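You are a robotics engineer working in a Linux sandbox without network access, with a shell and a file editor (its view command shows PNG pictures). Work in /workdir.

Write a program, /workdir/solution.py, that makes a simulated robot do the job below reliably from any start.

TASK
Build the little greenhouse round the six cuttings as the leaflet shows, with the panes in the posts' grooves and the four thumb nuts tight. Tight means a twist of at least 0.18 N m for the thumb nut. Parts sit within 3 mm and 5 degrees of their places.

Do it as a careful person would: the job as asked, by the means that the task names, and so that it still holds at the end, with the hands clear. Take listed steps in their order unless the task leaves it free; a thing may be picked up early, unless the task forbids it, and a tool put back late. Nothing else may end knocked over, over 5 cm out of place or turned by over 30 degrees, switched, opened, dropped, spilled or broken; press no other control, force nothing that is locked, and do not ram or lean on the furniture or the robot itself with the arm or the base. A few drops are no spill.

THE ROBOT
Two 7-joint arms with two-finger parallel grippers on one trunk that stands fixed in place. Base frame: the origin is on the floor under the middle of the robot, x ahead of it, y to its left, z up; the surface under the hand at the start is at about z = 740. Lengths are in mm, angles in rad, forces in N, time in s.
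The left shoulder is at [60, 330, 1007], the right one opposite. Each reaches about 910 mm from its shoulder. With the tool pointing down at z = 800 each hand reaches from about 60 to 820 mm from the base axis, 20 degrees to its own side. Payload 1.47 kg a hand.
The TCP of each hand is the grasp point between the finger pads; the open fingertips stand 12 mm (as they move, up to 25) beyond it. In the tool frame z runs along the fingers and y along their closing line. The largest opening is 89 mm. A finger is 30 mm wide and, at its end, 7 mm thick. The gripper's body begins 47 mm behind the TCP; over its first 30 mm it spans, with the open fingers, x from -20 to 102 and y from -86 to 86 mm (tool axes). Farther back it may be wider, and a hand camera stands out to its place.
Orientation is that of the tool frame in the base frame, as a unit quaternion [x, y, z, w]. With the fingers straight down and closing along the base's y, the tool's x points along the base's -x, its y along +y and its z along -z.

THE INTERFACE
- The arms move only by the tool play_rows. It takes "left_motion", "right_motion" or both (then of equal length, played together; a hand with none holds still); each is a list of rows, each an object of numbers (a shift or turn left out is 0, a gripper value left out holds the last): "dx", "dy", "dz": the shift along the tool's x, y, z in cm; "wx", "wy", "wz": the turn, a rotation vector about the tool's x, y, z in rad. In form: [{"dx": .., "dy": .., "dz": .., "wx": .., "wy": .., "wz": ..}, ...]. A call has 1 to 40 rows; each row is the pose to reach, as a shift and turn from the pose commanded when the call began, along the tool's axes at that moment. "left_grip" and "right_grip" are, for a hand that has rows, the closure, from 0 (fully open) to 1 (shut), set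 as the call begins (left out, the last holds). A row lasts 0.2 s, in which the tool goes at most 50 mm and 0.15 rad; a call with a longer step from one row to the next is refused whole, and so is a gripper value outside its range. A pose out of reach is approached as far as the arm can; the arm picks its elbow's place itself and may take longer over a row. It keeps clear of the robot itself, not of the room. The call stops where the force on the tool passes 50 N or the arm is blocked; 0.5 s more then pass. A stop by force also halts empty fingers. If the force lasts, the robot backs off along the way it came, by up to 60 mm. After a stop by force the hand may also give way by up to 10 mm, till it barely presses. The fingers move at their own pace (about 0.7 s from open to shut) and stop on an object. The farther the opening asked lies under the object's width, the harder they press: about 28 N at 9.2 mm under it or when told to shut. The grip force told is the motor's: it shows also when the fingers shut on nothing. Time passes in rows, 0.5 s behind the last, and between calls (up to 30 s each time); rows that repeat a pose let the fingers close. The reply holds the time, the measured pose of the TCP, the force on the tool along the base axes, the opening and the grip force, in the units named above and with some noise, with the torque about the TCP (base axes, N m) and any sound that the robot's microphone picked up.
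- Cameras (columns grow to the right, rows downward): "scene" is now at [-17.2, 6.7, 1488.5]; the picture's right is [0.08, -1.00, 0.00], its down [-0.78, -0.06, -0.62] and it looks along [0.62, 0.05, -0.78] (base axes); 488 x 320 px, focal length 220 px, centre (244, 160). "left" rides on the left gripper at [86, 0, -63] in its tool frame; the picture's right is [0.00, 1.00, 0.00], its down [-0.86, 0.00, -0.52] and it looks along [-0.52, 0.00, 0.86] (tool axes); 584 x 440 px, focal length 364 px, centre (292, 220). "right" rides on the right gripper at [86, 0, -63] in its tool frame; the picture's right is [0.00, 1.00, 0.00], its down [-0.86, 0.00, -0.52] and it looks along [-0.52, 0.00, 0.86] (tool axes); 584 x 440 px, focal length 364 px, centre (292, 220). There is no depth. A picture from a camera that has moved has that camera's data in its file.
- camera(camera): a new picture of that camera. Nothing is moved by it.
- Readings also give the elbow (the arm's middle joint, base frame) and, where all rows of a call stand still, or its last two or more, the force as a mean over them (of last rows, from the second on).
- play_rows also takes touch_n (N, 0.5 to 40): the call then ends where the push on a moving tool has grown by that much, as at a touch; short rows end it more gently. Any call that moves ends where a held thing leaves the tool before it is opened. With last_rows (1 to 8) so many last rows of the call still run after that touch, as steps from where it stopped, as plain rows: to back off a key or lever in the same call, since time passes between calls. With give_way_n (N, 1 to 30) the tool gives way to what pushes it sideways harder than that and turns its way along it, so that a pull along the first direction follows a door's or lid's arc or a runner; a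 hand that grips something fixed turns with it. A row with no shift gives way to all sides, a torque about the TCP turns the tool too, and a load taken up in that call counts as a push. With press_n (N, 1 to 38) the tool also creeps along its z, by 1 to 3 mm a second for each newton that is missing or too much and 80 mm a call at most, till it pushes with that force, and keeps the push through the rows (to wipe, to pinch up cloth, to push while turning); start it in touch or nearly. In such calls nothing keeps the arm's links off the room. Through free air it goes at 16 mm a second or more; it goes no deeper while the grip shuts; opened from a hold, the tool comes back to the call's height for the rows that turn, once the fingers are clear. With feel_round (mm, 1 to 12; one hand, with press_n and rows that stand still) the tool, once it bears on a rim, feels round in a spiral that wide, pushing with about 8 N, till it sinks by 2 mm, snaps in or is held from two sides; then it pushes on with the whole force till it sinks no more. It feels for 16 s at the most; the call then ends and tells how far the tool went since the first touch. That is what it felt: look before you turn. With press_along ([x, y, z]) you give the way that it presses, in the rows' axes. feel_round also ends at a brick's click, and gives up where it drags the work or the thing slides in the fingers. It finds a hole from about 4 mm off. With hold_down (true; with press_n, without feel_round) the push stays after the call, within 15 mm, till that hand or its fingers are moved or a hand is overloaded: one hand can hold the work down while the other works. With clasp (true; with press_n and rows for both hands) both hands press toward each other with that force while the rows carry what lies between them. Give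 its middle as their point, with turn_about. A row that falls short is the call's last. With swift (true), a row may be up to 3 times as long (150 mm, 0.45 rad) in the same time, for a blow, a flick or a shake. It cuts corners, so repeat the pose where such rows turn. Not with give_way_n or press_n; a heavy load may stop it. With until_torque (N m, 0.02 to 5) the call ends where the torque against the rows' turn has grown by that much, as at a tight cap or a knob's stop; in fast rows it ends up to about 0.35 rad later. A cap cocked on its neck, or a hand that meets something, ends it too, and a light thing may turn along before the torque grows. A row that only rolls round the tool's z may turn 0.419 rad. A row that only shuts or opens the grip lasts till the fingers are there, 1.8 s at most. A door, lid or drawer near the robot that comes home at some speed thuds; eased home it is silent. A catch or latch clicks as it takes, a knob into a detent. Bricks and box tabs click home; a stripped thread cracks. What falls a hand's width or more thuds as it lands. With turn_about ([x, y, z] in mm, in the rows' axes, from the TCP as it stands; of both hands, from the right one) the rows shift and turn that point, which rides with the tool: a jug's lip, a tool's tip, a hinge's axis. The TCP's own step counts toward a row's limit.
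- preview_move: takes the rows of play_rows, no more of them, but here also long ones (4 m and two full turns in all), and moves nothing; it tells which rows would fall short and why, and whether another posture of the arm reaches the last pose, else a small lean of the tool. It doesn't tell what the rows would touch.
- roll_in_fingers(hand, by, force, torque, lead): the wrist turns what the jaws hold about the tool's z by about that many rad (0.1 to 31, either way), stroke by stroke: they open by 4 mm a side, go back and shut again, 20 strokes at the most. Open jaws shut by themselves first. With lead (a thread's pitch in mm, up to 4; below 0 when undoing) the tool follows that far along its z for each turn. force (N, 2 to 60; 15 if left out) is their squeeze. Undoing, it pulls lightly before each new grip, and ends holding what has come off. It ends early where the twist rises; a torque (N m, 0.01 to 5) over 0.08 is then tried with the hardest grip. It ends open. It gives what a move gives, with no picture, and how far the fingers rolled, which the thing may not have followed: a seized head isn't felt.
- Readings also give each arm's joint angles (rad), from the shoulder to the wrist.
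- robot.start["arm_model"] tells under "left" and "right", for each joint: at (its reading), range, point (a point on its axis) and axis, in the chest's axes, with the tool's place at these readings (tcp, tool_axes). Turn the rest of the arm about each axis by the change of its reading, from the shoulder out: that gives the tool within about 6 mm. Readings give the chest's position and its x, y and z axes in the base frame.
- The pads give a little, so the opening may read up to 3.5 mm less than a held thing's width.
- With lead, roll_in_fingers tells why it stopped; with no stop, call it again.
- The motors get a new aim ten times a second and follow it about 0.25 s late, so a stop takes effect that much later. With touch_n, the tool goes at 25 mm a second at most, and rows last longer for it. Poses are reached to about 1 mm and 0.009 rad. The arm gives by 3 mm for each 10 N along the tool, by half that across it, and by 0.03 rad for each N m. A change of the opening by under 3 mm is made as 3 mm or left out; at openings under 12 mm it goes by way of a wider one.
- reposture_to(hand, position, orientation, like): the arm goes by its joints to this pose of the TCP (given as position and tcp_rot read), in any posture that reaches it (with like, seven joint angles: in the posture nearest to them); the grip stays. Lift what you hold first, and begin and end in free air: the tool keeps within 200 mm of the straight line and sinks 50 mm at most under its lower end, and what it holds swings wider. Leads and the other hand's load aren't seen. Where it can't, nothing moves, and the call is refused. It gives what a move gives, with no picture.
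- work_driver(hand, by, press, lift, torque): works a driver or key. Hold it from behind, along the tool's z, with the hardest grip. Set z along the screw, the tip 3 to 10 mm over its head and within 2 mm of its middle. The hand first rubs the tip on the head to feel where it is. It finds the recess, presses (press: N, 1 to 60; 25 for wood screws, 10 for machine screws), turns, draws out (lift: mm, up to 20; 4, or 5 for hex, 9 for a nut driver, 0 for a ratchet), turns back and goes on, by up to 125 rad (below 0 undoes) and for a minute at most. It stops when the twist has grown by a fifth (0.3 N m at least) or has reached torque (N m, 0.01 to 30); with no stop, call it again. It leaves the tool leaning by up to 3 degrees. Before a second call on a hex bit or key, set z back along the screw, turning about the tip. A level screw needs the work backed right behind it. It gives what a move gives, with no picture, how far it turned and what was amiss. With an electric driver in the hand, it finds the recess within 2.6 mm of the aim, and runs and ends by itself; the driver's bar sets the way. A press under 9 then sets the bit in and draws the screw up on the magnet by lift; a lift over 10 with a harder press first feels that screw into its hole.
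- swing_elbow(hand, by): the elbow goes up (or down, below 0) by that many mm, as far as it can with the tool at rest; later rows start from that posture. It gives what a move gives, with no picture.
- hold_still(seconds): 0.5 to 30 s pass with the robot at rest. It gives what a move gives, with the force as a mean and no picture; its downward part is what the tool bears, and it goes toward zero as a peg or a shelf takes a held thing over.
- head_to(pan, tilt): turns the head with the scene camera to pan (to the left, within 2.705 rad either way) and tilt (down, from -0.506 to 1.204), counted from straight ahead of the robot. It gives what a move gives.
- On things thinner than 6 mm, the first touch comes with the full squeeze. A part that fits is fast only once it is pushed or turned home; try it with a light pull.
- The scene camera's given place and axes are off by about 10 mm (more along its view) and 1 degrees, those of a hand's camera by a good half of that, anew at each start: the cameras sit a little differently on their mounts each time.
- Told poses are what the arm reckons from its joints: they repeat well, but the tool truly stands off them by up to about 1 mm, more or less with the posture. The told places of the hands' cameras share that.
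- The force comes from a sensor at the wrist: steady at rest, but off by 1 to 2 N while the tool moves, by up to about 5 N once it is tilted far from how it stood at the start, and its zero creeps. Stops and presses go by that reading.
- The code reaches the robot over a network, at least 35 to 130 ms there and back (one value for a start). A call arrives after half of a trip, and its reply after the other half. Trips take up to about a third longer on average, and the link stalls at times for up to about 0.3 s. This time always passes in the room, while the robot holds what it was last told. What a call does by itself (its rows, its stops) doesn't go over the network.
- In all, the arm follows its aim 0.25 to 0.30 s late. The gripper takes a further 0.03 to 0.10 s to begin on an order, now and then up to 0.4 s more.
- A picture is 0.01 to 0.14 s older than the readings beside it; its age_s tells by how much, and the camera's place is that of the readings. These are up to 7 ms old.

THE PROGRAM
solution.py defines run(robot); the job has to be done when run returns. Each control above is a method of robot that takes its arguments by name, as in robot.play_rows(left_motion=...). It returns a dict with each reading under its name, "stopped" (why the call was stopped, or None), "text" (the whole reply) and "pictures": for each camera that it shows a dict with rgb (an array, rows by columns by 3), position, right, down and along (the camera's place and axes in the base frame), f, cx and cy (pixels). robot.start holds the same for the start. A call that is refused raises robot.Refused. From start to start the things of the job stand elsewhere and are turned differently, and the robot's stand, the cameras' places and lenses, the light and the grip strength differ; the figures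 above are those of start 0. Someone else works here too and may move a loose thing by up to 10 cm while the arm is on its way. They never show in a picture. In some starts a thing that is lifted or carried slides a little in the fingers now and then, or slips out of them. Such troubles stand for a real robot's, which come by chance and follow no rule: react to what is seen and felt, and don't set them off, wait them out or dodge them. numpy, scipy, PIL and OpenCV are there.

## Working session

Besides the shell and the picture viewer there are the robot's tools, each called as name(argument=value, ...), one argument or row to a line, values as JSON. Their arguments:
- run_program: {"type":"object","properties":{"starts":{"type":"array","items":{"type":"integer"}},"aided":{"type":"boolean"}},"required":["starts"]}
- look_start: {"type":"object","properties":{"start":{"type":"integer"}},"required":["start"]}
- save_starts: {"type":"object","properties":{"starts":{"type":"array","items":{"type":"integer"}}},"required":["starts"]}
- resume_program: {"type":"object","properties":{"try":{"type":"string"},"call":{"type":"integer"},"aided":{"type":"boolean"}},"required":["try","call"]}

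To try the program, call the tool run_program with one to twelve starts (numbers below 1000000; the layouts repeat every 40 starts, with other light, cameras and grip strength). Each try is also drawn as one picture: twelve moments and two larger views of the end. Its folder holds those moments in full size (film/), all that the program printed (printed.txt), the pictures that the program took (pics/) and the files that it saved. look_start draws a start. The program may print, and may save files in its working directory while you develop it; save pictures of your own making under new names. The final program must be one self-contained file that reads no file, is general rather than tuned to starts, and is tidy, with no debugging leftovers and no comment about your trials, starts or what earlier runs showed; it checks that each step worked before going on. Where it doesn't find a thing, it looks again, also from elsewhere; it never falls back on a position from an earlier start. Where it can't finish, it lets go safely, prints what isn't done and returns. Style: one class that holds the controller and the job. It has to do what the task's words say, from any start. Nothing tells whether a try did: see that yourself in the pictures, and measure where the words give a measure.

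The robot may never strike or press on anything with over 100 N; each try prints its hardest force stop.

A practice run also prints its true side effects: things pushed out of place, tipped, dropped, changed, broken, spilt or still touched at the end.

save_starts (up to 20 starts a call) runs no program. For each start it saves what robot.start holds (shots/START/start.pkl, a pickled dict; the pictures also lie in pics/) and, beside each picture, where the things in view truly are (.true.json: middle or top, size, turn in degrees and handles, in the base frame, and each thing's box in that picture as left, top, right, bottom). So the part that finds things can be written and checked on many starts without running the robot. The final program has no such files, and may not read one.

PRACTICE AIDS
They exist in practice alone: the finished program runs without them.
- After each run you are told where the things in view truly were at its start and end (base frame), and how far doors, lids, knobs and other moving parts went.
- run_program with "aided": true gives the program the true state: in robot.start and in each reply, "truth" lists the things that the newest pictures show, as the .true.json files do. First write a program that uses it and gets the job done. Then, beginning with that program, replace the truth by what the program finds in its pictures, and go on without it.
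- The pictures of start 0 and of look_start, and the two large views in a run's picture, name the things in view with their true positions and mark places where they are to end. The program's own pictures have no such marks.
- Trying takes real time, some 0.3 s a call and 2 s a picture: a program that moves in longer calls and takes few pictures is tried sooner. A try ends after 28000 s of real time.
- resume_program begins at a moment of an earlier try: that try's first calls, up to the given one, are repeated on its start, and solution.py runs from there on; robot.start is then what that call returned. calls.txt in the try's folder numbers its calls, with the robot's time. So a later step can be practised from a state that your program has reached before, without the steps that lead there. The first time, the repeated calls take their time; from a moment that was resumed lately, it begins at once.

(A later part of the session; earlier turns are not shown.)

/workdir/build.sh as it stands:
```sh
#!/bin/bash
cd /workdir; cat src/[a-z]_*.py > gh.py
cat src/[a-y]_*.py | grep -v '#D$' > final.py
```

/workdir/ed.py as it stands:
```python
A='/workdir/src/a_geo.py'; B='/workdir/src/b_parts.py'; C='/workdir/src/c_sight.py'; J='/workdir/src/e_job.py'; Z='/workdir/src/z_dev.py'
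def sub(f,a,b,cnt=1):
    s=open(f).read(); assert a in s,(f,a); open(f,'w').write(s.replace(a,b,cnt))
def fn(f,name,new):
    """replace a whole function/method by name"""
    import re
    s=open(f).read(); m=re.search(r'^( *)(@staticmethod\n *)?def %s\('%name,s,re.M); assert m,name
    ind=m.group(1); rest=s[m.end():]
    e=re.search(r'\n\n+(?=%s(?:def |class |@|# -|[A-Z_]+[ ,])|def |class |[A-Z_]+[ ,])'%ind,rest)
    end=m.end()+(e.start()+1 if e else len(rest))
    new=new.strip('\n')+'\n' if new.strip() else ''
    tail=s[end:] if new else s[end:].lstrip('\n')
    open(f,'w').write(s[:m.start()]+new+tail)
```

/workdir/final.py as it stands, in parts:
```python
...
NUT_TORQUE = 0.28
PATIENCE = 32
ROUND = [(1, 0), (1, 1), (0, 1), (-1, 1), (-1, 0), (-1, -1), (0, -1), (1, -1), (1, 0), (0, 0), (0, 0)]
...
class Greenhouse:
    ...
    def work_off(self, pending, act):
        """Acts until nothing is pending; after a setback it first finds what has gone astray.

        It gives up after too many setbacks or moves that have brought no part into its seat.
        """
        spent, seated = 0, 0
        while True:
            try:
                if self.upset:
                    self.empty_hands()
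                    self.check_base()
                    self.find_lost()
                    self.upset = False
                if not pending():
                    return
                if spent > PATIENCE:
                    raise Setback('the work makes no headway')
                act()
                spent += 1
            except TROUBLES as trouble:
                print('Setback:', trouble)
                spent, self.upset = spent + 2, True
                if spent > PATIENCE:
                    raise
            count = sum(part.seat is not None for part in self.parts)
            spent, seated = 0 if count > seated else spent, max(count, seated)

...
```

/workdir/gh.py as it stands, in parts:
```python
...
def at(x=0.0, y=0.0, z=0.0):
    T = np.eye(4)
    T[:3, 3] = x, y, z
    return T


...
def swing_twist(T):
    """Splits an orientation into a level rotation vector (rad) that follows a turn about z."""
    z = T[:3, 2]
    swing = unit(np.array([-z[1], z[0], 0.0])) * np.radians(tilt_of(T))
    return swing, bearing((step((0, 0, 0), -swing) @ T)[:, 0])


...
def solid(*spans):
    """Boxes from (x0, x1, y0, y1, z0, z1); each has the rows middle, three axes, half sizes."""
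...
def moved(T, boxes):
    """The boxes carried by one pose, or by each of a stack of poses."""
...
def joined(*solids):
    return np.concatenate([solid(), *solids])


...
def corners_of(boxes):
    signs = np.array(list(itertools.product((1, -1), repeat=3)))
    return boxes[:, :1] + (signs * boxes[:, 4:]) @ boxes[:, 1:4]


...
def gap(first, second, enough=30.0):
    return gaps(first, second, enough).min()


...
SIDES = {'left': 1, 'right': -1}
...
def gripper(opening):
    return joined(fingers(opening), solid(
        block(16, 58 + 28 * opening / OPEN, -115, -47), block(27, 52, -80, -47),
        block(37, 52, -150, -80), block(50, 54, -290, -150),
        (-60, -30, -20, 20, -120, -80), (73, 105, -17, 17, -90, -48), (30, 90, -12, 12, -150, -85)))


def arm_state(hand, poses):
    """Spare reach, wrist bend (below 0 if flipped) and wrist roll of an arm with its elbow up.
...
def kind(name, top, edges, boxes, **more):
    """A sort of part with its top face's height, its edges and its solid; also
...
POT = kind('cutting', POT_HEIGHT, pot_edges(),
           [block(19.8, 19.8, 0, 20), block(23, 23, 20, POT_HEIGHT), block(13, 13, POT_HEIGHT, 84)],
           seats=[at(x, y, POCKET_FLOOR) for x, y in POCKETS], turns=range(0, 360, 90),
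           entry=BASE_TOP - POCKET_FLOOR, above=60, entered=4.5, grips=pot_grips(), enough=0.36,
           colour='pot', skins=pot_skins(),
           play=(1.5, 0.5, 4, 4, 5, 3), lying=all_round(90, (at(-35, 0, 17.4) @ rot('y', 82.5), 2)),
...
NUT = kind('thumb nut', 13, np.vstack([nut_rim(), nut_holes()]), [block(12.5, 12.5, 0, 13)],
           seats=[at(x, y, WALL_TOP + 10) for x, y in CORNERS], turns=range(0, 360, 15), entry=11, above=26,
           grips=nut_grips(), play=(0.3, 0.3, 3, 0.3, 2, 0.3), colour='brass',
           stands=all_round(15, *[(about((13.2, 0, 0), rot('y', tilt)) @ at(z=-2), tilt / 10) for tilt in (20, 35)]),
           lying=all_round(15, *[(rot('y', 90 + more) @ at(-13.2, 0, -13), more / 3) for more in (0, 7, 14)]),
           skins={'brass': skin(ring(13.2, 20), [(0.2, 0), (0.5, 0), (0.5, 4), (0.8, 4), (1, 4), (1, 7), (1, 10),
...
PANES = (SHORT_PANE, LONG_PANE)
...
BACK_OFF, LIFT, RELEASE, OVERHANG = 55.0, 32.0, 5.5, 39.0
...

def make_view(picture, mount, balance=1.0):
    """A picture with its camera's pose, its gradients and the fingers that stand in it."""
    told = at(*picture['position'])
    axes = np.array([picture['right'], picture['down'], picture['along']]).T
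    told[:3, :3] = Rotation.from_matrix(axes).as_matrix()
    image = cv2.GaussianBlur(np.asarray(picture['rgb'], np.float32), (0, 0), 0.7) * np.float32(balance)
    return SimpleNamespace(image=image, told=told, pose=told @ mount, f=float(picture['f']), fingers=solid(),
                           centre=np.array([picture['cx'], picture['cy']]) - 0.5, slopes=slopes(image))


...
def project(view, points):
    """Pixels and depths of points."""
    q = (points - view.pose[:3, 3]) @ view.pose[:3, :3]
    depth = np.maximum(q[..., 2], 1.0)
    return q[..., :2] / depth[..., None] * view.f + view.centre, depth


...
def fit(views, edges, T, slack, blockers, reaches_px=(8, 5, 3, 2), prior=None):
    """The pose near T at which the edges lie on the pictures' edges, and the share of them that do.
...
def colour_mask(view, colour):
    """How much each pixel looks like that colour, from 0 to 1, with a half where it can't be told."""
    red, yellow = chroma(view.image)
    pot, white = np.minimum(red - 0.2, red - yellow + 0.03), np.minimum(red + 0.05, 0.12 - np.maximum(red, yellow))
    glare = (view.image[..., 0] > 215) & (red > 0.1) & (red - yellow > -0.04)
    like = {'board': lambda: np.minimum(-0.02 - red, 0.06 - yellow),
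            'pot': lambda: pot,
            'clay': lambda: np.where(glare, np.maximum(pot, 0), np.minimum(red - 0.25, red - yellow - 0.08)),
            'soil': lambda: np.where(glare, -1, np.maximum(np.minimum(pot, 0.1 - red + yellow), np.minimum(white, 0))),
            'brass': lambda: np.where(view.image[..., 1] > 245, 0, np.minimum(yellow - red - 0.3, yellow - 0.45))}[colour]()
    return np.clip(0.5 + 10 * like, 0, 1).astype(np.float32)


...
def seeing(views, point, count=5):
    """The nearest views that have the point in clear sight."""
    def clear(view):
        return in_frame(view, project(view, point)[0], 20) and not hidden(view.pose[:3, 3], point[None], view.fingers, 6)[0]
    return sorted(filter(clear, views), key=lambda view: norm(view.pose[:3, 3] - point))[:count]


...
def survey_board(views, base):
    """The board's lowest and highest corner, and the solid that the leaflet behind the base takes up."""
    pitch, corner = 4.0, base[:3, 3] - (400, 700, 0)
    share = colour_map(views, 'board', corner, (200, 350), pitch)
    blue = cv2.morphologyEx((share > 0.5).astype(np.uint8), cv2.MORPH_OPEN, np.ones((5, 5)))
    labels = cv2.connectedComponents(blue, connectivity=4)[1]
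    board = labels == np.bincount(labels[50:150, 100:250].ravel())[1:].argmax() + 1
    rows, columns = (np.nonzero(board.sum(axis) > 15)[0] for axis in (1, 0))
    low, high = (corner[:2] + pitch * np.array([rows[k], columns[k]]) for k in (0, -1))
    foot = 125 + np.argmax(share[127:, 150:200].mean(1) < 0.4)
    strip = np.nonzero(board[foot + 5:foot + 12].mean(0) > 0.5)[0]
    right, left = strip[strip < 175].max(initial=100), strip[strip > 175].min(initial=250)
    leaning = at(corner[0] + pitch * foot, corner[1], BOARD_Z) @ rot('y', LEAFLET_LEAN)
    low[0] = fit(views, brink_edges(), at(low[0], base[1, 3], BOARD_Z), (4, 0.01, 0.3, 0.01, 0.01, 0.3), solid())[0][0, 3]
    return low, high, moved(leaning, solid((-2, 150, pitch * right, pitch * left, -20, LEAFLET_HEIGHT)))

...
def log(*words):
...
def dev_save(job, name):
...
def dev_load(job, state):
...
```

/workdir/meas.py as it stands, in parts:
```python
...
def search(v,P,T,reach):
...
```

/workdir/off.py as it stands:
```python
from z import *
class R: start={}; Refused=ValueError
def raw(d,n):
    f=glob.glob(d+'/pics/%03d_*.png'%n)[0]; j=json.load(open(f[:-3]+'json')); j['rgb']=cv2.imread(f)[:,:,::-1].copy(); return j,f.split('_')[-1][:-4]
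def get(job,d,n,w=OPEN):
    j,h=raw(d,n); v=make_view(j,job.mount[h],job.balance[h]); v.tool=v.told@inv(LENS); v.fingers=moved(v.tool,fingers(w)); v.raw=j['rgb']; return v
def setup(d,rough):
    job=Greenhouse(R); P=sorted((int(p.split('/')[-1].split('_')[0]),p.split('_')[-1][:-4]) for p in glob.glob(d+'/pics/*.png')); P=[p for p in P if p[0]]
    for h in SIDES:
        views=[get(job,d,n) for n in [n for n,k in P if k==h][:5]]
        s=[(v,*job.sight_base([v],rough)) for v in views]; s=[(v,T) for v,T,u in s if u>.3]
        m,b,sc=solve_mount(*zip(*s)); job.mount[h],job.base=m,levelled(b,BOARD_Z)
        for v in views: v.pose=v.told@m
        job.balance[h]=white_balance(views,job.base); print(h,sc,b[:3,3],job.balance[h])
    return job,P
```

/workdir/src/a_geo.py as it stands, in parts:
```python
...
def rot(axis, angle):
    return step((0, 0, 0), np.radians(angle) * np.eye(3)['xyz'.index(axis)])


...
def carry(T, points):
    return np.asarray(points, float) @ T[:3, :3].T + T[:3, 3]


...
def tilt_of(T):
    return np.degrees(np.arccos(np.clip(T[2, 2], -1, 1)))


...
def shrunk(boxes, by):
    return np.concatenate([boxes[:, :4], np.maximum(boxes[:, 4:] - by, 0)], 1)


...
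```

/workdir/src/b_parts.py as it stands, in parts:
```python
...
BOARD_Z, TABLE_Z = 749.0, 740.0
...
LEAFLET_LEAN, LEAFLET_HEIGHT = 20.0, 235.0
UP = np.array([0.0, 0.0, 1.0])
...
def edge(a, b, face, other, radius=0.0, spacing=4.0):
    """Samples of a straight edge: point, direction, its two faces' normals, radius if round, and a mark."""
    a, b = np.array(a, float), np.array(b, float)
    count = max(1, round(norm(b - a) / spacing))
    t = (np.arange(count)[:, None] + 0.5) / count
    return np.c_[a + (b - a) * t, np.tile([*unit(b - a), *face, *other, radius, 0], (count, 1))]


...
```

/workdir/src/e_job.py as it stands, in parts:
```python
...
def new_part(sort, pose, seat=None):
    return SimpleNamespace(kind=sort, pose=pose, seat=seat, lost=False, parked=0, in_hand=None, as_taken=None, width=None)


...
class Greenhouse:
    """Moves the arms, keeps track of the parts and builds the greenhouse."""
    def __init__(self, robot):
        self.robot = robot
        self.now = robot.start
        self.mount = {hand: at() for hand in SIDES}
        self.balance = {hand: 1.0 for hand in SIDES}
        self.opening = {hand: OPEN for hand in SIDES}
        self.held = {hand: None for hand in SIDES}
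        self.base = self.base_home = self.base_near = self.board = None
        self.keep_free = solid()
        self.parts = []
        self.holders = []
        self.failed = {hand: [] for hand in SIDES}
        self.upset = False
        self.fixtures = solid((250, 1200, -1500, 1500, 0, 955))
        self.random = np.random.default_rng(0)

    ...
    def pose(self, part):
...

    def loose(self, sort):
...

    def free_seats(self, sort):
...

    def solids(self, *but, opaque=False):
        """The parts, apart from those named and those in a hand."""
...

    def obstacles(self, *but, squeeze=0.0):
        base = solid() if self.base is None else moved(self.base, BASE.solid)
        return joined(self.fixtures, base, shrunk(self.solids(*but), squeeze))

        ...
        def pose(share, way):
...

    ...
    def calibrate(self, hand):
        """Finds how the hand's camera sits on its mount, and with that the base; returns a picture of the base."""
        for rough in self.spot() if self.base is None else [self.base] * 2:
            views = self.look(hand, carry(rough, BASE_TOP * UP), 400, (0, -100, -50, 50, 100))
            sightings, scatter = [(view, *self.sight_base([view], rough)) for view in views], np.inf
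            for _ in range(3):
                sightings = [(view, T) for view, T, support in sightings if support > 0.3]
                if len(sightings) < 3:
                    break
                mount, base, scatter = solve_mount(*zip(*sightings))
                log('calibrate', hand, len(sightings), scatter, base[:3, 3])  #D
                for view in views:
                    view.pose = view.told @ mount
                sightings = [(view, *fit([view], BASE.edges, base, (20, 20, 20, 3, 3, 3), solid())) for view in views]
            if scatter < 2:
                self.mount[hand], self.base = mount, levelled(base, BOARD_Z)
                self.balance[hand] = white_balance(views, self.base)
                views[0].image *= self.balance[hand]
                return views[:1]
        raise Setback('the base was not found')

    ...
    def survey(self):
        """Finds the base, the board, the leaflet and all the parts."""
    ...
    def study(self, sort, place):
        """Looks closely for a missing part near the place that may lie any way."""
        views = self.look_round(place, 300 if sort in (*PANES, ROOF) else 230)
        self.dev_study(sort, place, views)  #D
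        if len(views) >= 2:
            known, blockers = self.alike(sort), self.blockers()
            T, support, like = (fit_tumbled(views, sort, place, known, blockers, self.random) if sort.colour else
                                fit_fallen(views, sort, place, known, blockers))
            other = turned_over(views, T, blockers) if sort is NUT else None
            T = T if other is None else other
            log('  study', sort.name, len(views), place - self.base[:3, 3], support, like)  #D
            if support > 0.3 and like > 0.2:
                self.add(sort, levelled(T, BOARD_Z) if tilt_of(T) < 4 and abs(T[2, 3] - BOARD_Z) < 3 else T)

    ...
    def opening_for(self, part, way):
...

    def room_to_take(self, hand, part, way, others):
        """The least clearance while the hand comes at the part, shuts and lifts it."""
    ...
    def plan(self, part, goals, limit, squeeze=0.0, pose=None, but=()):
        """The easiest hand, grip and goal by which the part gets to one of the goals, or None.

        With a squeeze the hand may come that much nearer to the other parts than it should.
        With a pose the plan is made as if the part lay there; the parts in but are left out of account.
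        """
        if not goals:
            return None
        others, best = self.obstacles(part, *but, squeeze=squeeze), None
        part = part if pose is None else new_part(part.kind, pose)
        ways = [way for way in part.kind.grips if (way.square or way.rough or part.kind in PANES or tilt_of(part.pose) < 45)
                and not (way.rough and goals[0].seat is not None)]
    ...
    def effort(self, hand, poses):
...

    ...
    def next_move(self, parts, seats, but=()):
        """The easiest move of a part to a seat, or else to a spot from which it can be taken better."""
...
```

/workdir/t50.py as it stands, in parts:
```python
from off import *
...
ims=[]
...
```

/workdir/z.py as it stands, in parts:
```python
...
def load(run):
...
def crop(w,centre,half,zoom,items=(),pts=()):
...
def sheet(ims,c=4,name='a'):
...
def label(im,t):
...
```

View /workdir/v/a.png

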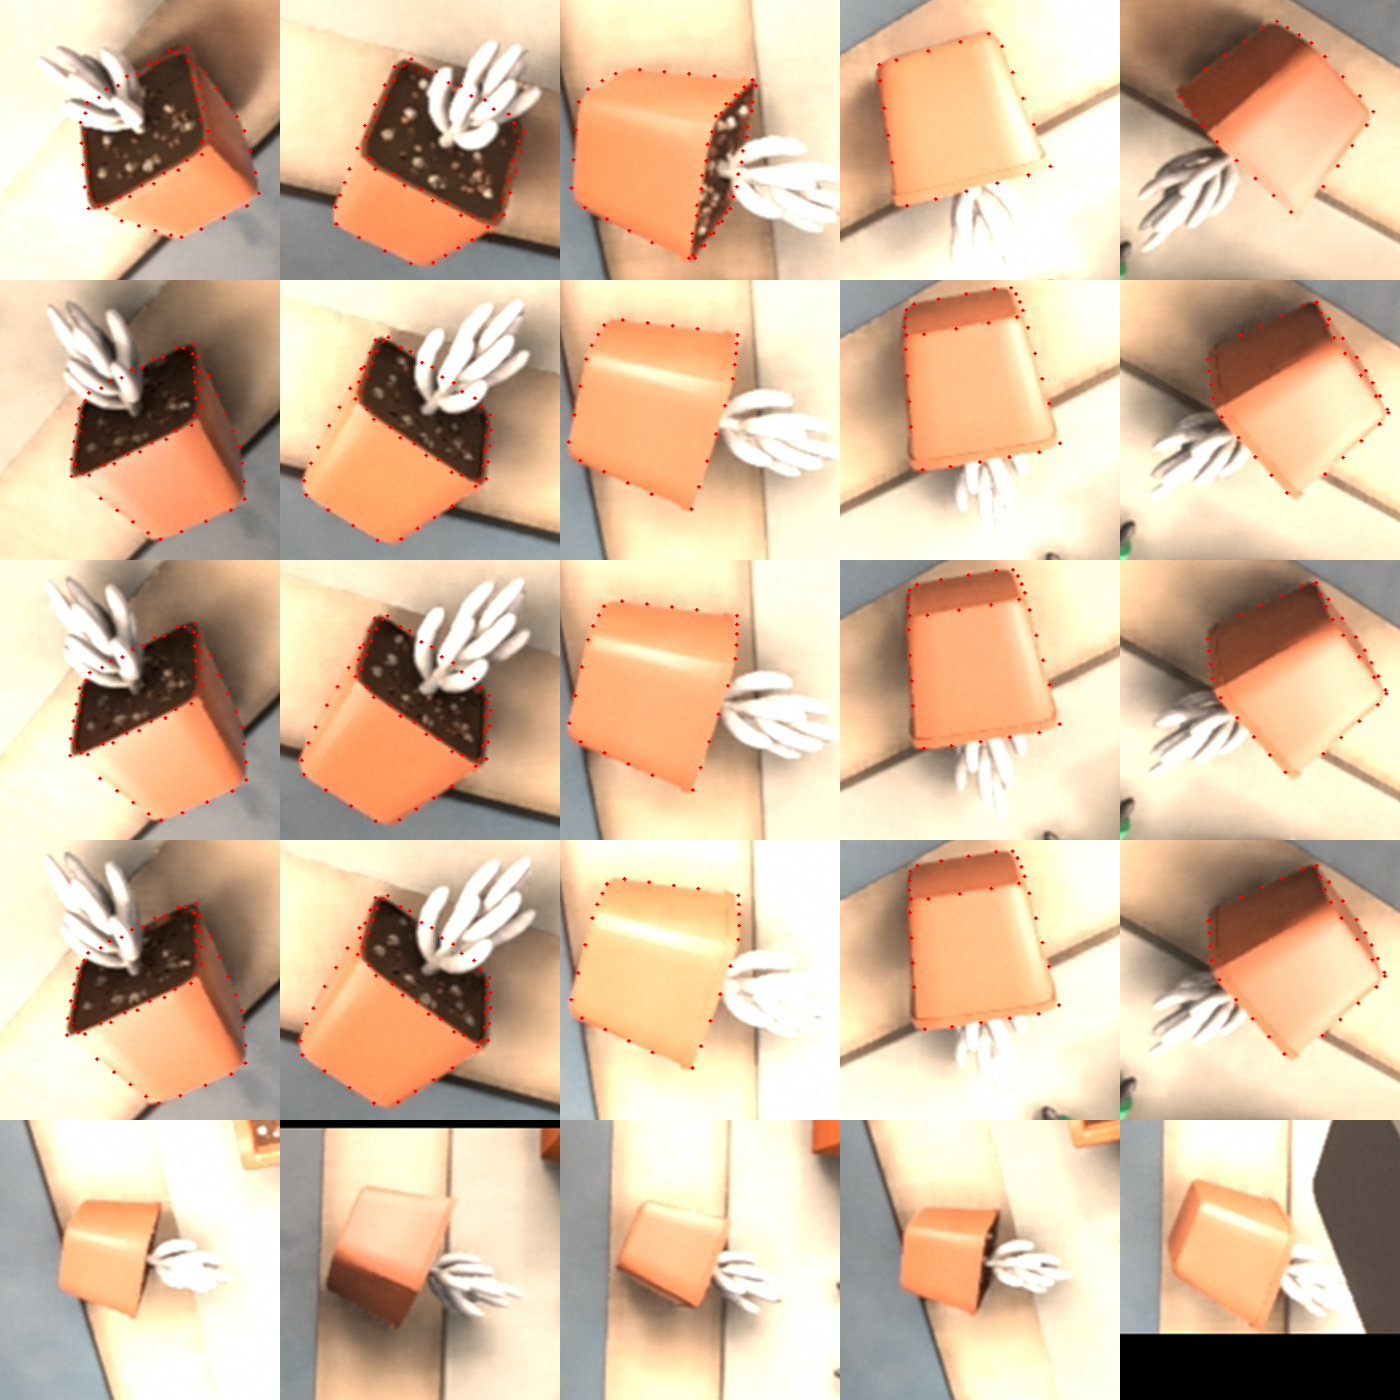

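```bash
cd /workdir; cat > p1.py <<'EOF'
from ed import *
sub(C, """    glare = (view.image[..., 0] > 215) & (red > 0.1) & (red - yellow > -0.04)
""", """    bright = view.image[..., 0] / view.white[0]
    glare = (red > 0.05) & ((bright > 245) | (bright > 215) & (red - yellow > -0.04))
""", 1)
sub(C, """fingers=solid(),
                           centre=""", """fingers=solid(), white=balance,
                           centre=""", 1)
sub(C, "def make_view(picture, mount, balance=1.0):", "def make_view(picture, mount, balance=np.ones(3)):", 1)
sub(J, "self.balance = {hand: 1.0 for hand in SIDES}", "self.balance = {hand: np.ones(3) for hand in SIDES}", 1)
sub(J, """                views[0].image *= self.balance[hand]
""", """                views[0].image, views[0].white = views[0].image * self.balance[hand], self.balance[hand]
""", 1)
sub(J, "if support > 0.3 and like > 0.2:", "if support > 0.3 and like > 0.2 or support > 0.42 and like > -0.3:", 1)
EOF
python3 p1.py; ./build.sh; python3 t57.py | sed -n 5,8p | cut -c1-130; python3 t50.py | sed -n '4p;6p'; ls runs/*start429/ runs/*start389/ runs/*start349/ 2>/dev/null | grep "state\|:" | tr '\n' ' '
cat > t58.py <<'EOF'
from off import *
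import time
d='runs/064_start509'; job,P=setup(d,at(665,-35,749))
job.base_home=job.base
L=[n for n,h in P if h=='left'][:10]; Rr=[n for n,h in P if h=='right'][:10]
views=[get(job,d,n) for n in L[:1]+L[5:]+Rr[:1]+Rr[5:]]
job.calibrate=lambda h: views[:10] if h=='left' else views[10:]; job.scan=lambda *a: []; job.study=lambda *a: None
gh.log=lambda *a: None
job.survey()
job.base=at(613,-35,749); job.parts=[p for p in job.parts if p.kind is not POT or p.pose[0,3]>850]
for s in POT.seats[:]:
    if not (s[0,3]>0 and s[1,3]>30): job.parts.append(new_part(POT,at(),s))
dev_save(job,'s509.pkl')
p=job.loose(POT)[0]; print(p.pose[:3,3],swing_twist(p.pose)[1],job.board,[ (q.kind.name,np.round(q.pose[:2,3])) for q in job.parts if q.kind in (NUT,*PANES)])
print(np.round(corners_of(job.fixtures[:1])[0]).tolist())
t=time.time(); print(job.next_move([p],job.free_seats(POT)),time.time()-t)
others=job.obstacles(p); res=[]
for w in POT.grips:
    T=p.pose@w.tool; e=job.effort('right',T[None])[0]
    if np.isfinite(e):
        res.append((gap(moved(T,gripper(job.opening_for(p,w))),joined(others,moved(p.pose,POT.solid)),8),job.room_to_take('right',p,w,others),e,w.cost,w.lean,w.rough,w.square,arm_state('right',np.array([T,at(z=LIFT)@T]))[0]))
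for r in sorted(res,key=lambda r:-r[0])[:14]: print(np.round(r[:4],1),r[4:])
print(len(res))
EOF
python3 t58.py
```

```text
[81, 84, 86, 88, 91] [ 629.44 -432.2   771.1 ] 69.05726049139372 0.4339079754364709 0.31479330131108685
[384, 386, 388, 390, 392] [ 634.7  -430.77  762.8 ] 81.95781486798171 0.4943047993673781 0.2480494961858445
[582, 584, 586, 588, 590] [ 634.67 -430.89  762.62] 82.06965204479026 0.49451503340847086 0.3066070209243159
[2080, 2082, 2084, 2086, 2088] [ 634.74 -430.9   762.96] 81.73441057194819 0.514199894965558 0.18722809507454044
[ 569.13 -194.4   771.72] 82.57473067727597 0.6386975027000965 0.5827387054866824
[ 569.   -194.33  771.86] 82.6734850004711 0.5719040717868858 0.5666961489442607
runs/057_start429/: state0.pkl state1.pkl state2.pkl state3.pkl state4.pkl state5.pkl state6.pkl state7.pkl runs/058_start429/: runs/059_start429/: left 0.1940910272097327 [665.02 -35.56 749.88] [1.08 1.   0.96]
right 0.39194590021438863 [664.57 -34.95 747.84] [1.05 1.   0.98]
Traceback (most recent call last):
  File "/workdir/t58.py", line 13, in <module>
    dev_save(job,'s509.pkl')
    ~~~~~~~~^^^^^^^^^^^^^^^^
  File "/workdir/gh.py", line 2653, in dev_save
    pickle.dump(saved, open(name, 'wb'))
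    ~~~~~~~~~~~^^^^^^^^^^^^^^^^^^^^^^^^^
_pickle.PicklingError: Can't pickle <function <lambda> at 0x7f48b77d1580>: attribute lookup <lambda> on __main__ failed
```

```bash
cd /workdir; sed -i "s/^job.survey()/job.survey(); del job.calibrate, job.scan, job.study/" t58.py; python3 t58.py | cut -c1-330; grep "move cutting" runs/057_start429/log.txt | cut -c1-140; grep board runs/057_start429/log.txt
```

```text
left 0.1940910272097327 [665.02 -35.56 749.88] [1.08 1.   0.96]
right 0.39194590021438863 [664.57 -34.95 747.84] [1.05 1.   0.98]
[ 878.44 -298.45  748.97] 55.99343488795497 (array([ 460.01, -482.95]), array([1016.57,  413.05])) [('long pane', array([ 785., -335.])), ('long pane', array([ 740., -335.])), ('short pane', array([ 650., -334.])), ('short pane', array([ 695., -335.])), ('thumb nut', array([482., 127.])), ('thumb nut', array([ 739., -204.])), ('
[[1038.0, 177.0, 919.0], [951.0, 177.0, 679.0], [1038.0, -255.0, 919.0], [951.0, -255.0, 679.0], [895.0, 177.0, 971.0], [808.0, 177.0, 731.0], [895.0, -255.0, 971.0], [808.0, -255.0, 731.0]]
None 0.38973355293273926
[-1.3 -inf  1.8  9.8] (25, False, False, array([8.64, 8.63]))
[-2.8 -inf  2.1  9.9] (30, False, False, array([11.82, 12.09]))
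[-2.8 -inf  1.7 12.8] (30, False, False, array([20.54, 21.01]))
[-2.9 -inf  2.  12.8] (25, False, False, array([5.43, 5.12]))
[-3.8 -inf  3.3  7.5] (40, False, False, array([12.07, 13.19]))
[-3.9 -inf  2.4  9.9] (35, False, False, array([16.73, 17.46]))
[-4.  -inf  3.5  4.5] (40, False, False, array([7.42, 8.51]))
[-4.5 -inf  2.4  4.9] (30, False, False, array([6.03, 6.33]))
[-5.5 -inf  1.9  7.8] (30, False, False, array([14.14, 14.64]))
[-6.  -inf  2.1 12.8] (35, False, False, array([25.59, 26.57]))
[-6.5 -inf  2.8  6.9] (40, False, False, array([22.56, 24.06]))
[-6.8 -inf  2.6  6.9] (35, False, False, array([10.96, 11.69]))
[-6.9 -inf  2.1 12.8] (30, False, False, array([11.53, 11.7 ]))
[-7.1 -inf  3.8  4.5] (45, False, False, array([16.15, 17.97]))
257
60 114s move cutting left seat lean 0 0.84 0.00 [-170.8 35.68 0.64] 0.06 [-31. 0. 14.]
99 173s move cutting right seat lean 0 0.84 0.00 [-39.81 -194.94 1.49] 0.07 [31. -0.09 15.03]
120 202s move cutting right seat lean 5 1.03 0.00 [-17.16 -427.35 0.93] 0.04 [-30.81 58.1 14.98]
137 231s move cutting right seat lean -5 1.11 0.00 [-128.62 -253.25 2.26] 0.02 [30.8 -58.1 15.07]
155 262s move cutting right seat lean 0 2.38 0.90 [83.36 -420.83 0.59] 0.05 [31.11 57.94 14.91]
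176 299s move cutting right park 0 lean 35 16.25 6.86 [263.94 -262.9 1.1] 0.03 [-54.12 -267.85 0.99]
191 325s move cutting right seat lean 0 2.23 0.90 [-54.52 -268.13 0.88] 0.01 [-31.21 -57.89 14.99]
50 84s board [-204.79 -444.] [352. 448.] [152. 4.01 0.] 216.00
```

```bash
cd /workdir; grep -h " board " runs/05[5-9]*/log.txt runs/06*/log.txt | sed 's/[][]//g' | awk '{printf "%d/%d\n", $9-$11, $9+$11}' | sort | uniq -c | tr '\n' ';'; echo; cat > t59.py <<'EOF'
from off import *
import time
gh.log=lambda *a: None
job=Greenhouse(R); dev_load(job,'s509.pkl'); p=job.loose(POT)[0]
F=job.fixtures.copy()
for s in (0,2,4,6,8,10,14):
    job.fixtures=joined(shrunk(F[:1],np.array([0,s,0])),F[1:]); m=job.next_move([p],job.free_seats(POT)); print(s,m and (round(m.cost,1),m.way.lean,round(job.room_to_take(m.hand,p,m.way,job.obstacles(p)),1)))
d='runs/064_start509'; j2,P=setup(d,at(665,-35,749))
L=[n for n,h in P if h=='left'][:10]; Rr=[n for n,h in P if h=='right'][:10]
views=[get(j2,d,n) for n in L[:1]+L[5:]+Rr[:1]+Rr[5:]]
lean=at(665+152,-35,BOARD_Z)@rot('y',LEAFLET_LEAN); ims=[]
for side in (-1,1):
  c=carry(lean,(0,side*210,40))
  for v in seeing(views,c,3): ims.append(crop(v,project(v,c)[0],(70,70),2,pts=[carry(lean,(0,side*210,z)) for z in range(0,200,10)]))
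sheet(ims,3)
EOF
python3 t59.py; grep -n "^def shrunk" -A4 src/a_geo.py; grep -n "def brink_edges" -A4 src/b_parts.py; grep -n "^def line\|^def box_edges\|^def edge" src/b_parts.py src/a_geo.py
```

```text
      3 -211/212;      2 -211/216;      3 -211/220;      1 -211/224;      1 -212/211;      3 -215/212;      3 -215/216;      1 -216/211;      1 -216/215;      1 -219/212;      2 -220/211;      4 -223/212;
0 None
2 (np.float64(23.5), 25, np.float64(0.0))
4 (np.float64(27.0), 25, np.float64(1.1))
6 (np.float64(25.1), 25, np.float64(3.1))
8 (np.float64(23.0), 35, np.float64(1.2))
10 (np.float64(22.7), 35, np.float64(1.3))
14 (np.float64(22.7), 35, np.float64(1.3))
left 0.1940910272097327 [665.02 -35.56 749.88] [1.08 1.   0.96]
right 0.39194590021438863 [664.57 -34.95 747.84] [1.05 1.   0.98]
141:def shrunk(boxes, by):
142-    return np.concatenate([boxes[:, :4], np.maximum(boxes[:, 4:] - by, 0)], 1)
143-
144-
145-def hidden(eye, points, boxes, swell):
139:def brink_edges():
140-    """The board's front side, with the origin on its upper edge."""
141-    return np.vstack([edge((0, -430, z), (0, 430, z), face, (-1, 0, 0), spacing=8)
142-                      for z, face in ((0, UP), (TABLE_Z - BOARD_Z, -UP))])
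143-
src/b_parts.py:22:def edge(a, b, face, other, radius=0.0, spacing=4.0):
```

View /workdir/v/a.png

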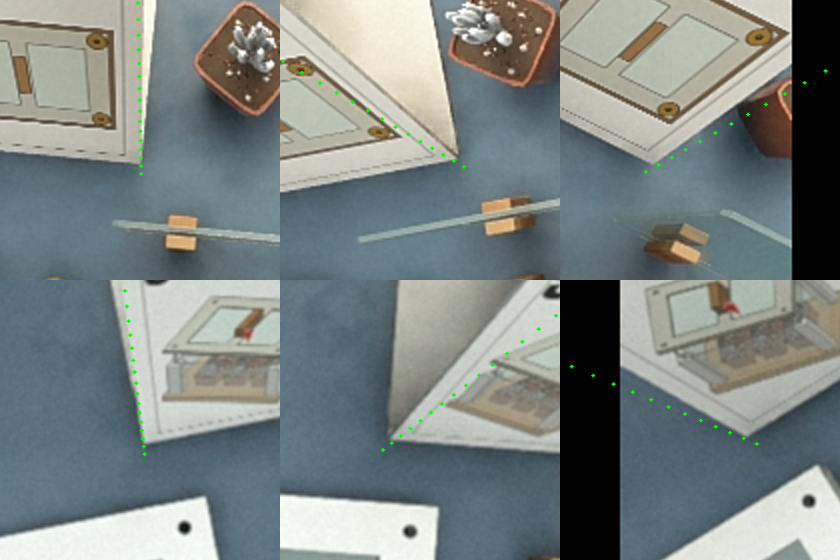

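```bash
cd /workdir; grep -n "LEAFLET" src/a_geo.py src/b_parts.py; cat > p1.py <<'EOF'
from ed import *
sub(B, '''def brink_edges():''', '''def leaflet_edges():
    """The foot and the two ends of the leaflet, with the origin in the middle of its foot."""
    ends = [edge((0, side * LEAFLET_HALF, 0), (0, side * LEAFLET_HALF, 200), (-1, 0, 0), (0, side, 0)) for side in (1, -1)]
    return np.vstack([*ends, edge((0, -LEAFLET_HALF, 0), (0, LEAFLET_HALF, 0), (-1, 0, 0), -UP, spacing=8)])


def brink_edges():''', 1)
sub(C, '''    leaning = at(corner[0] + pitch * foot, corner[1], BOARD_Z) @ rot('y', LEAFLET_LEAN)
''', '''    leaning = at(corner[0] + pitch * foot, corner[1] + pitch * (left + right) / 2, BOARD_Z) @ rot('y', LEAFLET_LEAN)
    fitted, support = fit(views, leaflet_edges(), leaning @ at(x=6), (8, 8, 1, 0.1, 8, 0.5), solid(), (16, 12, 8, 5, 3, 2))
    half = pitch * (left - right) / 2
    log('leaflet', support, fitted[:3, 3] - base[:3, 3], tilt_of(fitted), leaning[:3, 3] - base[:3, 3], half)  #D
    if support > 0.3:
        leaning[1, 3], half = fitted[1, 3], LEAFLET_HALF + 1
''', 1)
sub(C, "solid((-2, 150, pitch * right, pitch * left, -20, LEAFLET_HEIGHT))", "solid((-2, 150, -half, half, -20, LEAFLET_HEIGHT))", 1)
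import re
for f in (A,B):
    s=open(f).read()
    m=re.search(r'^(.*LEAFLET_HEIGHT.*) = (.*)$',s,re.M)
    if m: s=s.replace(m.group(0),m.group(1)+', LEAFLET_HALF = '+m.group(2)+', 210.0'); open(f,'w').write(s); print(m.group(0))
EOF
python3 p1.py; ./build.sh; cat > t60.py <<'EOF'
from off import *
from multiprocessing import Pool
def one(a):
    d='runs/064_start%d'%a[0]; job=Greenhouse(R); job.base=at(a[1],a[2],749); out=[]
    gh.log=lambda *w: out.append(w) if w[0]=='leaflet' else None
    P=sorted((int(p.split('/')[-1].split('_')[0]),p.split('_')[-1][:-4]) for p in glob.glob(d+'/pics/*.png')); P=[p for p in P if p[0]]
    job.look=lambda hand,*a: [get(job,d,n) for n in [n for n,k in P if k==hand][:5]]
    views=[]
    for h in SIDES: views+=job.calibrate(h)+[get(job,d,n) for n in [n for n,k in P if k==h][5:10]]
    colour_mask(views[0],'clay'); survey_board(views,job.base); return a[0],out
with Pool(2) as p:
    for r in p.imap(one,[(509,665,-35),(517,665,65),(504,715,65),(500,565,-85),(506,565,115),(514,615,115)]): print(r[0],[np.round(x,2) for x in r[1][0][1:]])
EOF
OMP_NUM_THREADS=1 python3 t60.py | sed 's/np.float64//g;s/array//g'
```

```text
src/b_parts.py:6:LEAFLET_LEAN, LEAFLET_HEIGHT = 20.0, 235.0
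LEAFLET_LEAN, LEAFLET_HEIGHT = 20.0, 235.0
509 [(0.72), ([157.89,  -0.06,   2.77]), (25.31), ([152.,  -4.,   0.]), (216.0)]
517 [(0.52), ([157.59,  -7.85,   2.44]), (20.38), ([152.,  -6.,   0.]), (218.0)]
504 [(0.88), ([157.04,  -0.24,   3.75]), (29.28), ([152.,  -4.,   0.]), (216.0)]
500 [(0.63), ([158.41,   1.03,   1.63]), (24.72), ([152.,   2.,   0.]), (214.0)]
506 [(0.62), ([156.99,  -6.47,   3.68]), (21.22), ([152.,  -4.,   0.]), (216.0)]
514 [(0.72), ([158.04,   0.65,   3.25]), (29.16), ([152.,  -4.,   0.]), (216.0)]
```

```bash
cd /workdir; cat > p1.py <<'EOF'
from ed import *
sub(C, '''    fitted, support = fit(views, leaflet_edges(), leaning @ at(x=6), (8, 8, 1, 0.1, 8, 0.5), solid(), (16, 12, 8, 5, 3, 2))
''', '''    fitted, support = max((fit(views, leaflet_edges(), at(5, y) @ leaning @ rot('y', 10), (6, 6, 1, 0.1, 4, 0.5), solid())
                           for y in (-7, 0, 7)), key=lambda found: found[1])
''', 1)
sub(C, "    if support > 0.3:\n        leaning", "    if support > 0.6:\n        leaning", 1)
sub(J, '''        return joined(self.fixtures, base, shrunk(self.solids(*but), squeeze))''', '''        return joined(shrunk(self.fixtures[:1], squeeze / 2), self.fixtures[1:], base, shrunk(self.solids(*but), squeeze))''', 1)
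sub(J, "        With a squeeze the hand may come that much nearer to the other parts than it should.", "        With a squeeze the hand may come that much nearer to the other parts than it should, and half that to the leaflet.", 1)
EOF
python3 p1.py; ./build.sh; OMP_NUM_THREADS=1 python3 t60.py | sed 's/np.float64//g;s/array//g'; python3 t58.py | sed -n '4,5p' | cut -c1-250;  cat > t61.py <<'EOF'
from off import *
gh.log=lambda *a: None
job=Greenhouse(R); dev_load(job,'s509.pkl'); p=job.loose(POT)[0]; P0=p.pose; out=[]
for dx,dy,t in itertools.product((-2,2),(-2,2),(-2,2)):
    p.pose=at(dx,dy)@P0@rot('z',t); m=job.next_move([p],job.free_seats(POT)); out.append(m and (round(float(m.cost)),m.way.lean,round(float(job.room_to_take(m.hand,p,m.way,job.obstacles(p))),1)))
print(out)
EOF
python3 t61.py
```

```text
509 [(0.83), ([157.27,   0.34,   4.72]), (29.79), ([152.,  -4.,   0.]), (216.0)]
517 [(0.68), ([157.32,  -0.72,   3.51]), (29.86), ([152.,  -6.,   0.]), (218.0)]
504 [(0.89), ([156.88,  -0.22,   4.17]), (29.64), ([152.,  -4.,   0.]), (216.0)]
500 [(0.72), ([158.23,   1.07,   2.07]), (29.98), ([152.,   2.,   0.]), (214.0)]
506 [(0.82), ([156.74,   0.72,   4.66]), (30.57), ([152.,  -4.,   0.]), (216.0)]
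514 [(0.72), ([157.77,   0.66,   4.06]), (29.78), ([152.,  -4.,   0.]), (216.0)]
[[1038.0, 176.0, 919.0], [951.0, 176.0, 679.0], [1038.0, -246.0, 919.0], [951.0, -246.0, 679.0], [895.0, 176.0, 971.0], [808.0, 176.0, 731.0], [895.0, -246.0, 971.0], [808.0, -246.0, 731.0]]
namespace(cost=np.float64(22.72670598549863), part=namespace(kind=namespace(name='cutting', top=40.0, edges=array([[ 23.07,   2.2 ,  40.  , ...,   0.  ,   0.  ,   1.  ],
[(23, 30, 3.2), (24, 30, 1.5), (23, 30, 2.6), (25, 25, 5.1), (22, 35, 2.0), (21, 35, 4.3), (19, 35, -inf), (22, 35, 0.9)]
```

```bash
cd /workdir; grep -n roll_in runs/064_start511/calls.txt | awk '{printf "%s ", $1}' | sed 's/[0-9]*://g'; echo; cat > t62.py <<'EOF'
from off import *
d='runs/064_start511'; P=sorted((int(p.split('/')[-1].split('_')[0]),p) for p in glob.glob(d+'/pics/*.png')); ims=[]
for n,p in P:
    j=json.load(open(p[:-3]+'json'))
    if n>700 and j['position'][2]<880:
        im=cv2.imread(p)[190:410,182:402,::-1].copy(); label(im,'%d %d %d'%(n,*j['position'][:2])); ims.append(cv2.resize(im,(176,176)))
print(len(ims)); sheet(ims[:70],10)
EOF
python3 t62.py; grep -n "def nut_grips" -A12 src/b_parts.py
```

```text
631 632 633 691 692 693 718 719 720 1072 1073 1074 
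32
273:def nut_grips():
274-    """Ways to hold a nut by its rim: from its top, from its side if it stands on edge, and from its underside."""
275-    holds = [(6, 0), (6, 7), (6, -7), (3, 0), (3, 3), (3, 7), (3, -7)]
276-    corners = [(0, 0), (0, 7), (0, -7), (3, 11), (3, -11)]
277-    leans = [0, 5, 10, 15, 20, 30, 45, -10, -20, -30, -45]
278-    return [grip((0, 0, z), side, over + lean, 26.5, abs(lean) / 10 + abs(shift) / 7 + (6 - depth) / 3, depth, shift,
279-                 rough=(over, lean, depth, shift) != (0, 0, 6, 0))
280-            for over, z, more in ((0, 8, [60, 75]), (180, 5.5, [-5])) for side in range(0, 360, 15) for lean in leans + more
281-            for depth, shift in holds + corners * (abs(lean) > 20)]
282-
283-
284-def righted(sort, T):
285-    """Of the two poses of a part that is alike at both ends, the one with its top up or toward the robot."""
```

View /workdir/v/a.png

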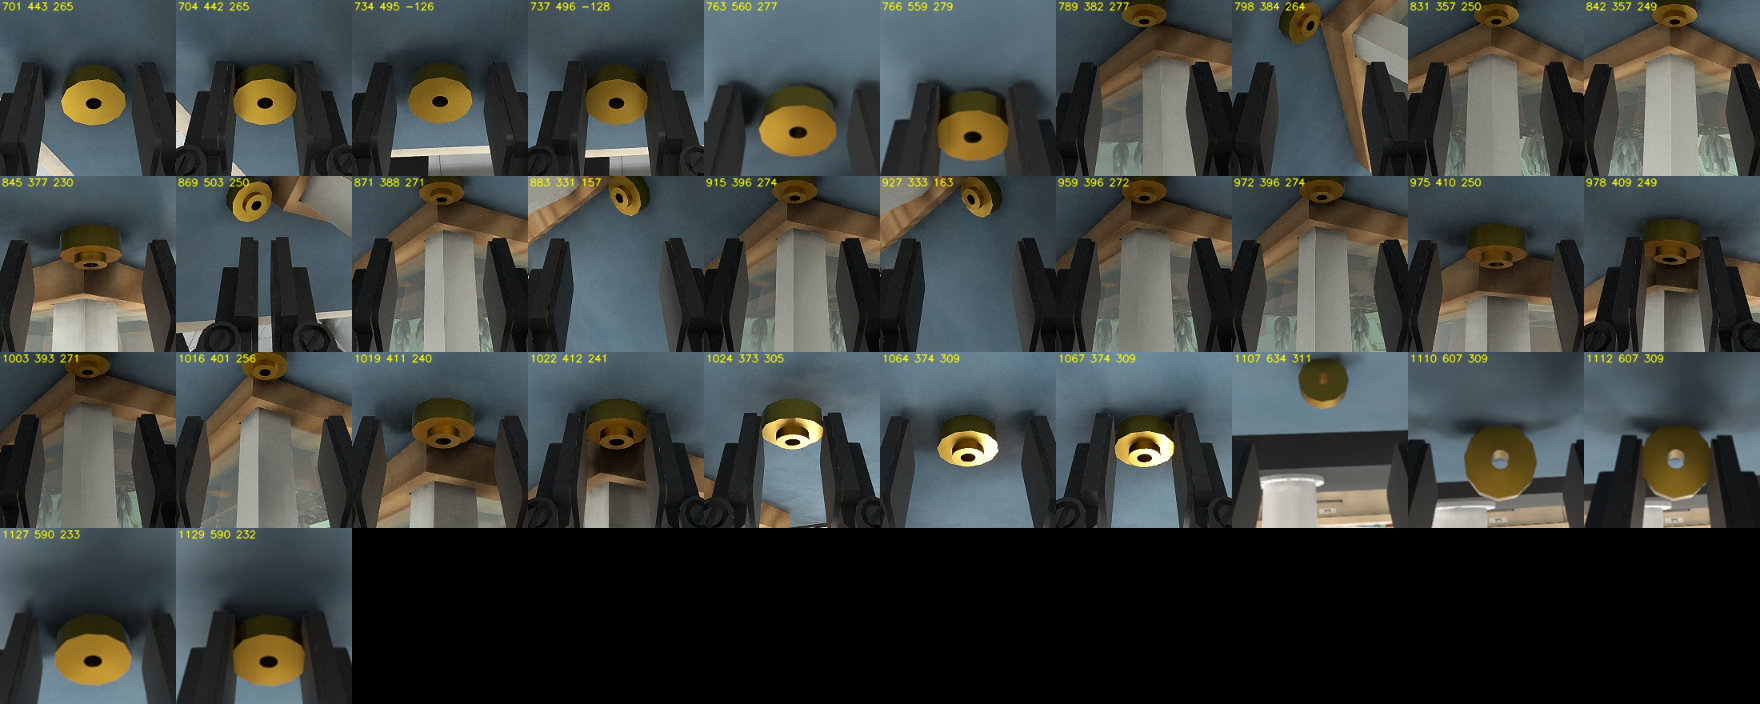

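```bash
cd /workdir; cat > p1.py <<'EOF'
from ed import *
sub(B, "PATIENCE = 32", "PATIENCE = 48", 1)
sub(J, "        spent, seated = 0, 0\n", "        spent, seated, last = 0, 0, None\n", 1)
sub(J, "                spent, self.upset = spent + 2, True\n", "                spent, last, self.upset = spent + (4 if str(trouble) == last else 2), str(trouble), True\n", 1)
sub(J, "It gives up after too many setbacks or moves that have brought no part into its seat.", "It gives up after too many setbacks or moves that have brought no part into its seat; a repeated setback counts twice.", 1)
EOF
python3 p1.py; ./build.sh; python3 lint.py | grep -v "undefined top"; cp final.py solution.py; cp final.py final_c.py; diff final_b.py final_c.py | grep '^[>]' | cut -c1-150; python3 -c "import solution; print('imports')"; grep -n "SimpleNamespace(\*\*\|make_view(" final.py | cut -c1-140
```

```text
unused ['__init__']
no method []
2475 lines; long: []
over120 57
[]
no doc ['__init__', 'ways', 'act']
> LEAFLET_LEAN, LEAFLET_HEIGHT, LEAFLET_HALF = 20.0, 235.0, 210.0
> def leaflet_edges():
>     """The foot and the two ends of the leaflet, with the origin in the middle of its foot."""
>     ends = [edge((0, side * LEAFLET_HALF, 0), (0, side * LEAFLET_HALF, 200), (-1, 0, 0), (0, side, 0)) for side in (1, -1)]
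>     return np.vstack([*ends, edge((0, -LEAFLET_HALF, 0), (0, LEAFLET_HALF, 0), (-1, 0, 0), -UP, spacing=8)])
> 
> 
> PATIENCE = 48
> def make_view(picture, mount, balance=np.ones(3)):
>     return SimpleNamespace(image=image, told=told, pose=told @ mount, f=float(picture['f']), fingers=solid(), white=balance,
>     bright = view.image[..., 0] / view.white[0]
>     glare = (red > 0.05) & ((bright > 245) | (bright > 215) & (red - yellow > -0.04))
>     leaning = at(corner[0] + pitch * foot, corner[1] + pitch * (left + right) / 2, BOARD_Z) @ rot('y', LEAFLET_LEAN)
>     fitted, support = max((fit(views, leaflet_edges(), at(5, y) @ leaning @ rot('y', 10), (6, 6, 1, 0.1, 4, 0.5), solid())
>                            for y in (-7, 0, 7)), key=lambda found: found[1])
>     half = pitch * (left - right) / 2
>     if support > 0.6:
>         leaning[1, 3], half = fitted[1, 3], LEAFLET_HALF + 1
>     return low, high, moved(leaning, solid((-2, 150, -half, half, -20, LEAFLET_HEIGHT)))
>         self.balance = {hand: np.ones(3) for hand in SIDES}
>         return joined(shrunk(self.fixtures[:1], squeeze / 2), self.fixtures[1:], base, shrunk(self.solids(*but), squeeze))
>                 views[0].image, views[0].white = views[0].image * self.balance[hand], self.balance[hand]
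>             if support > 0.3 and like > 0.2 or support > 0.42 and like > -0.3:
>         With a squeeze the hand may come that much nearer to the other parts than it should, and half that to the leaflet.
>         It gives up after too many setbacks or moves that have brought no part into its seat; a repeated setback counts twice.
>         spent, seated, last = 0, 0, None
>                 spent, last, self.upset = spent + (4 if str(trouble) == last else 2), str(trouble), True
imports
484:    return grips + [SimpleNamespace(**{**vars(way), 'tool': flip @ way.tool, 'cost': way.cost + 2, 'rough': True})
637:def make_view(picture, mount, balance=np.ones(3)):
1109:    from_tool = [SimpleNamespace(**{**vars(view), 'pose': lens, 'fingers': solid()}) for view in views]
1462:        view = make_view(self.call('camera', camera=hand)['pictures'][hand], self.mount[hand], self.balance[hand])
1512:            yield from spot_base(make_view(self.call('camera', camera='scene')['pictures']['scene'], at()))
```

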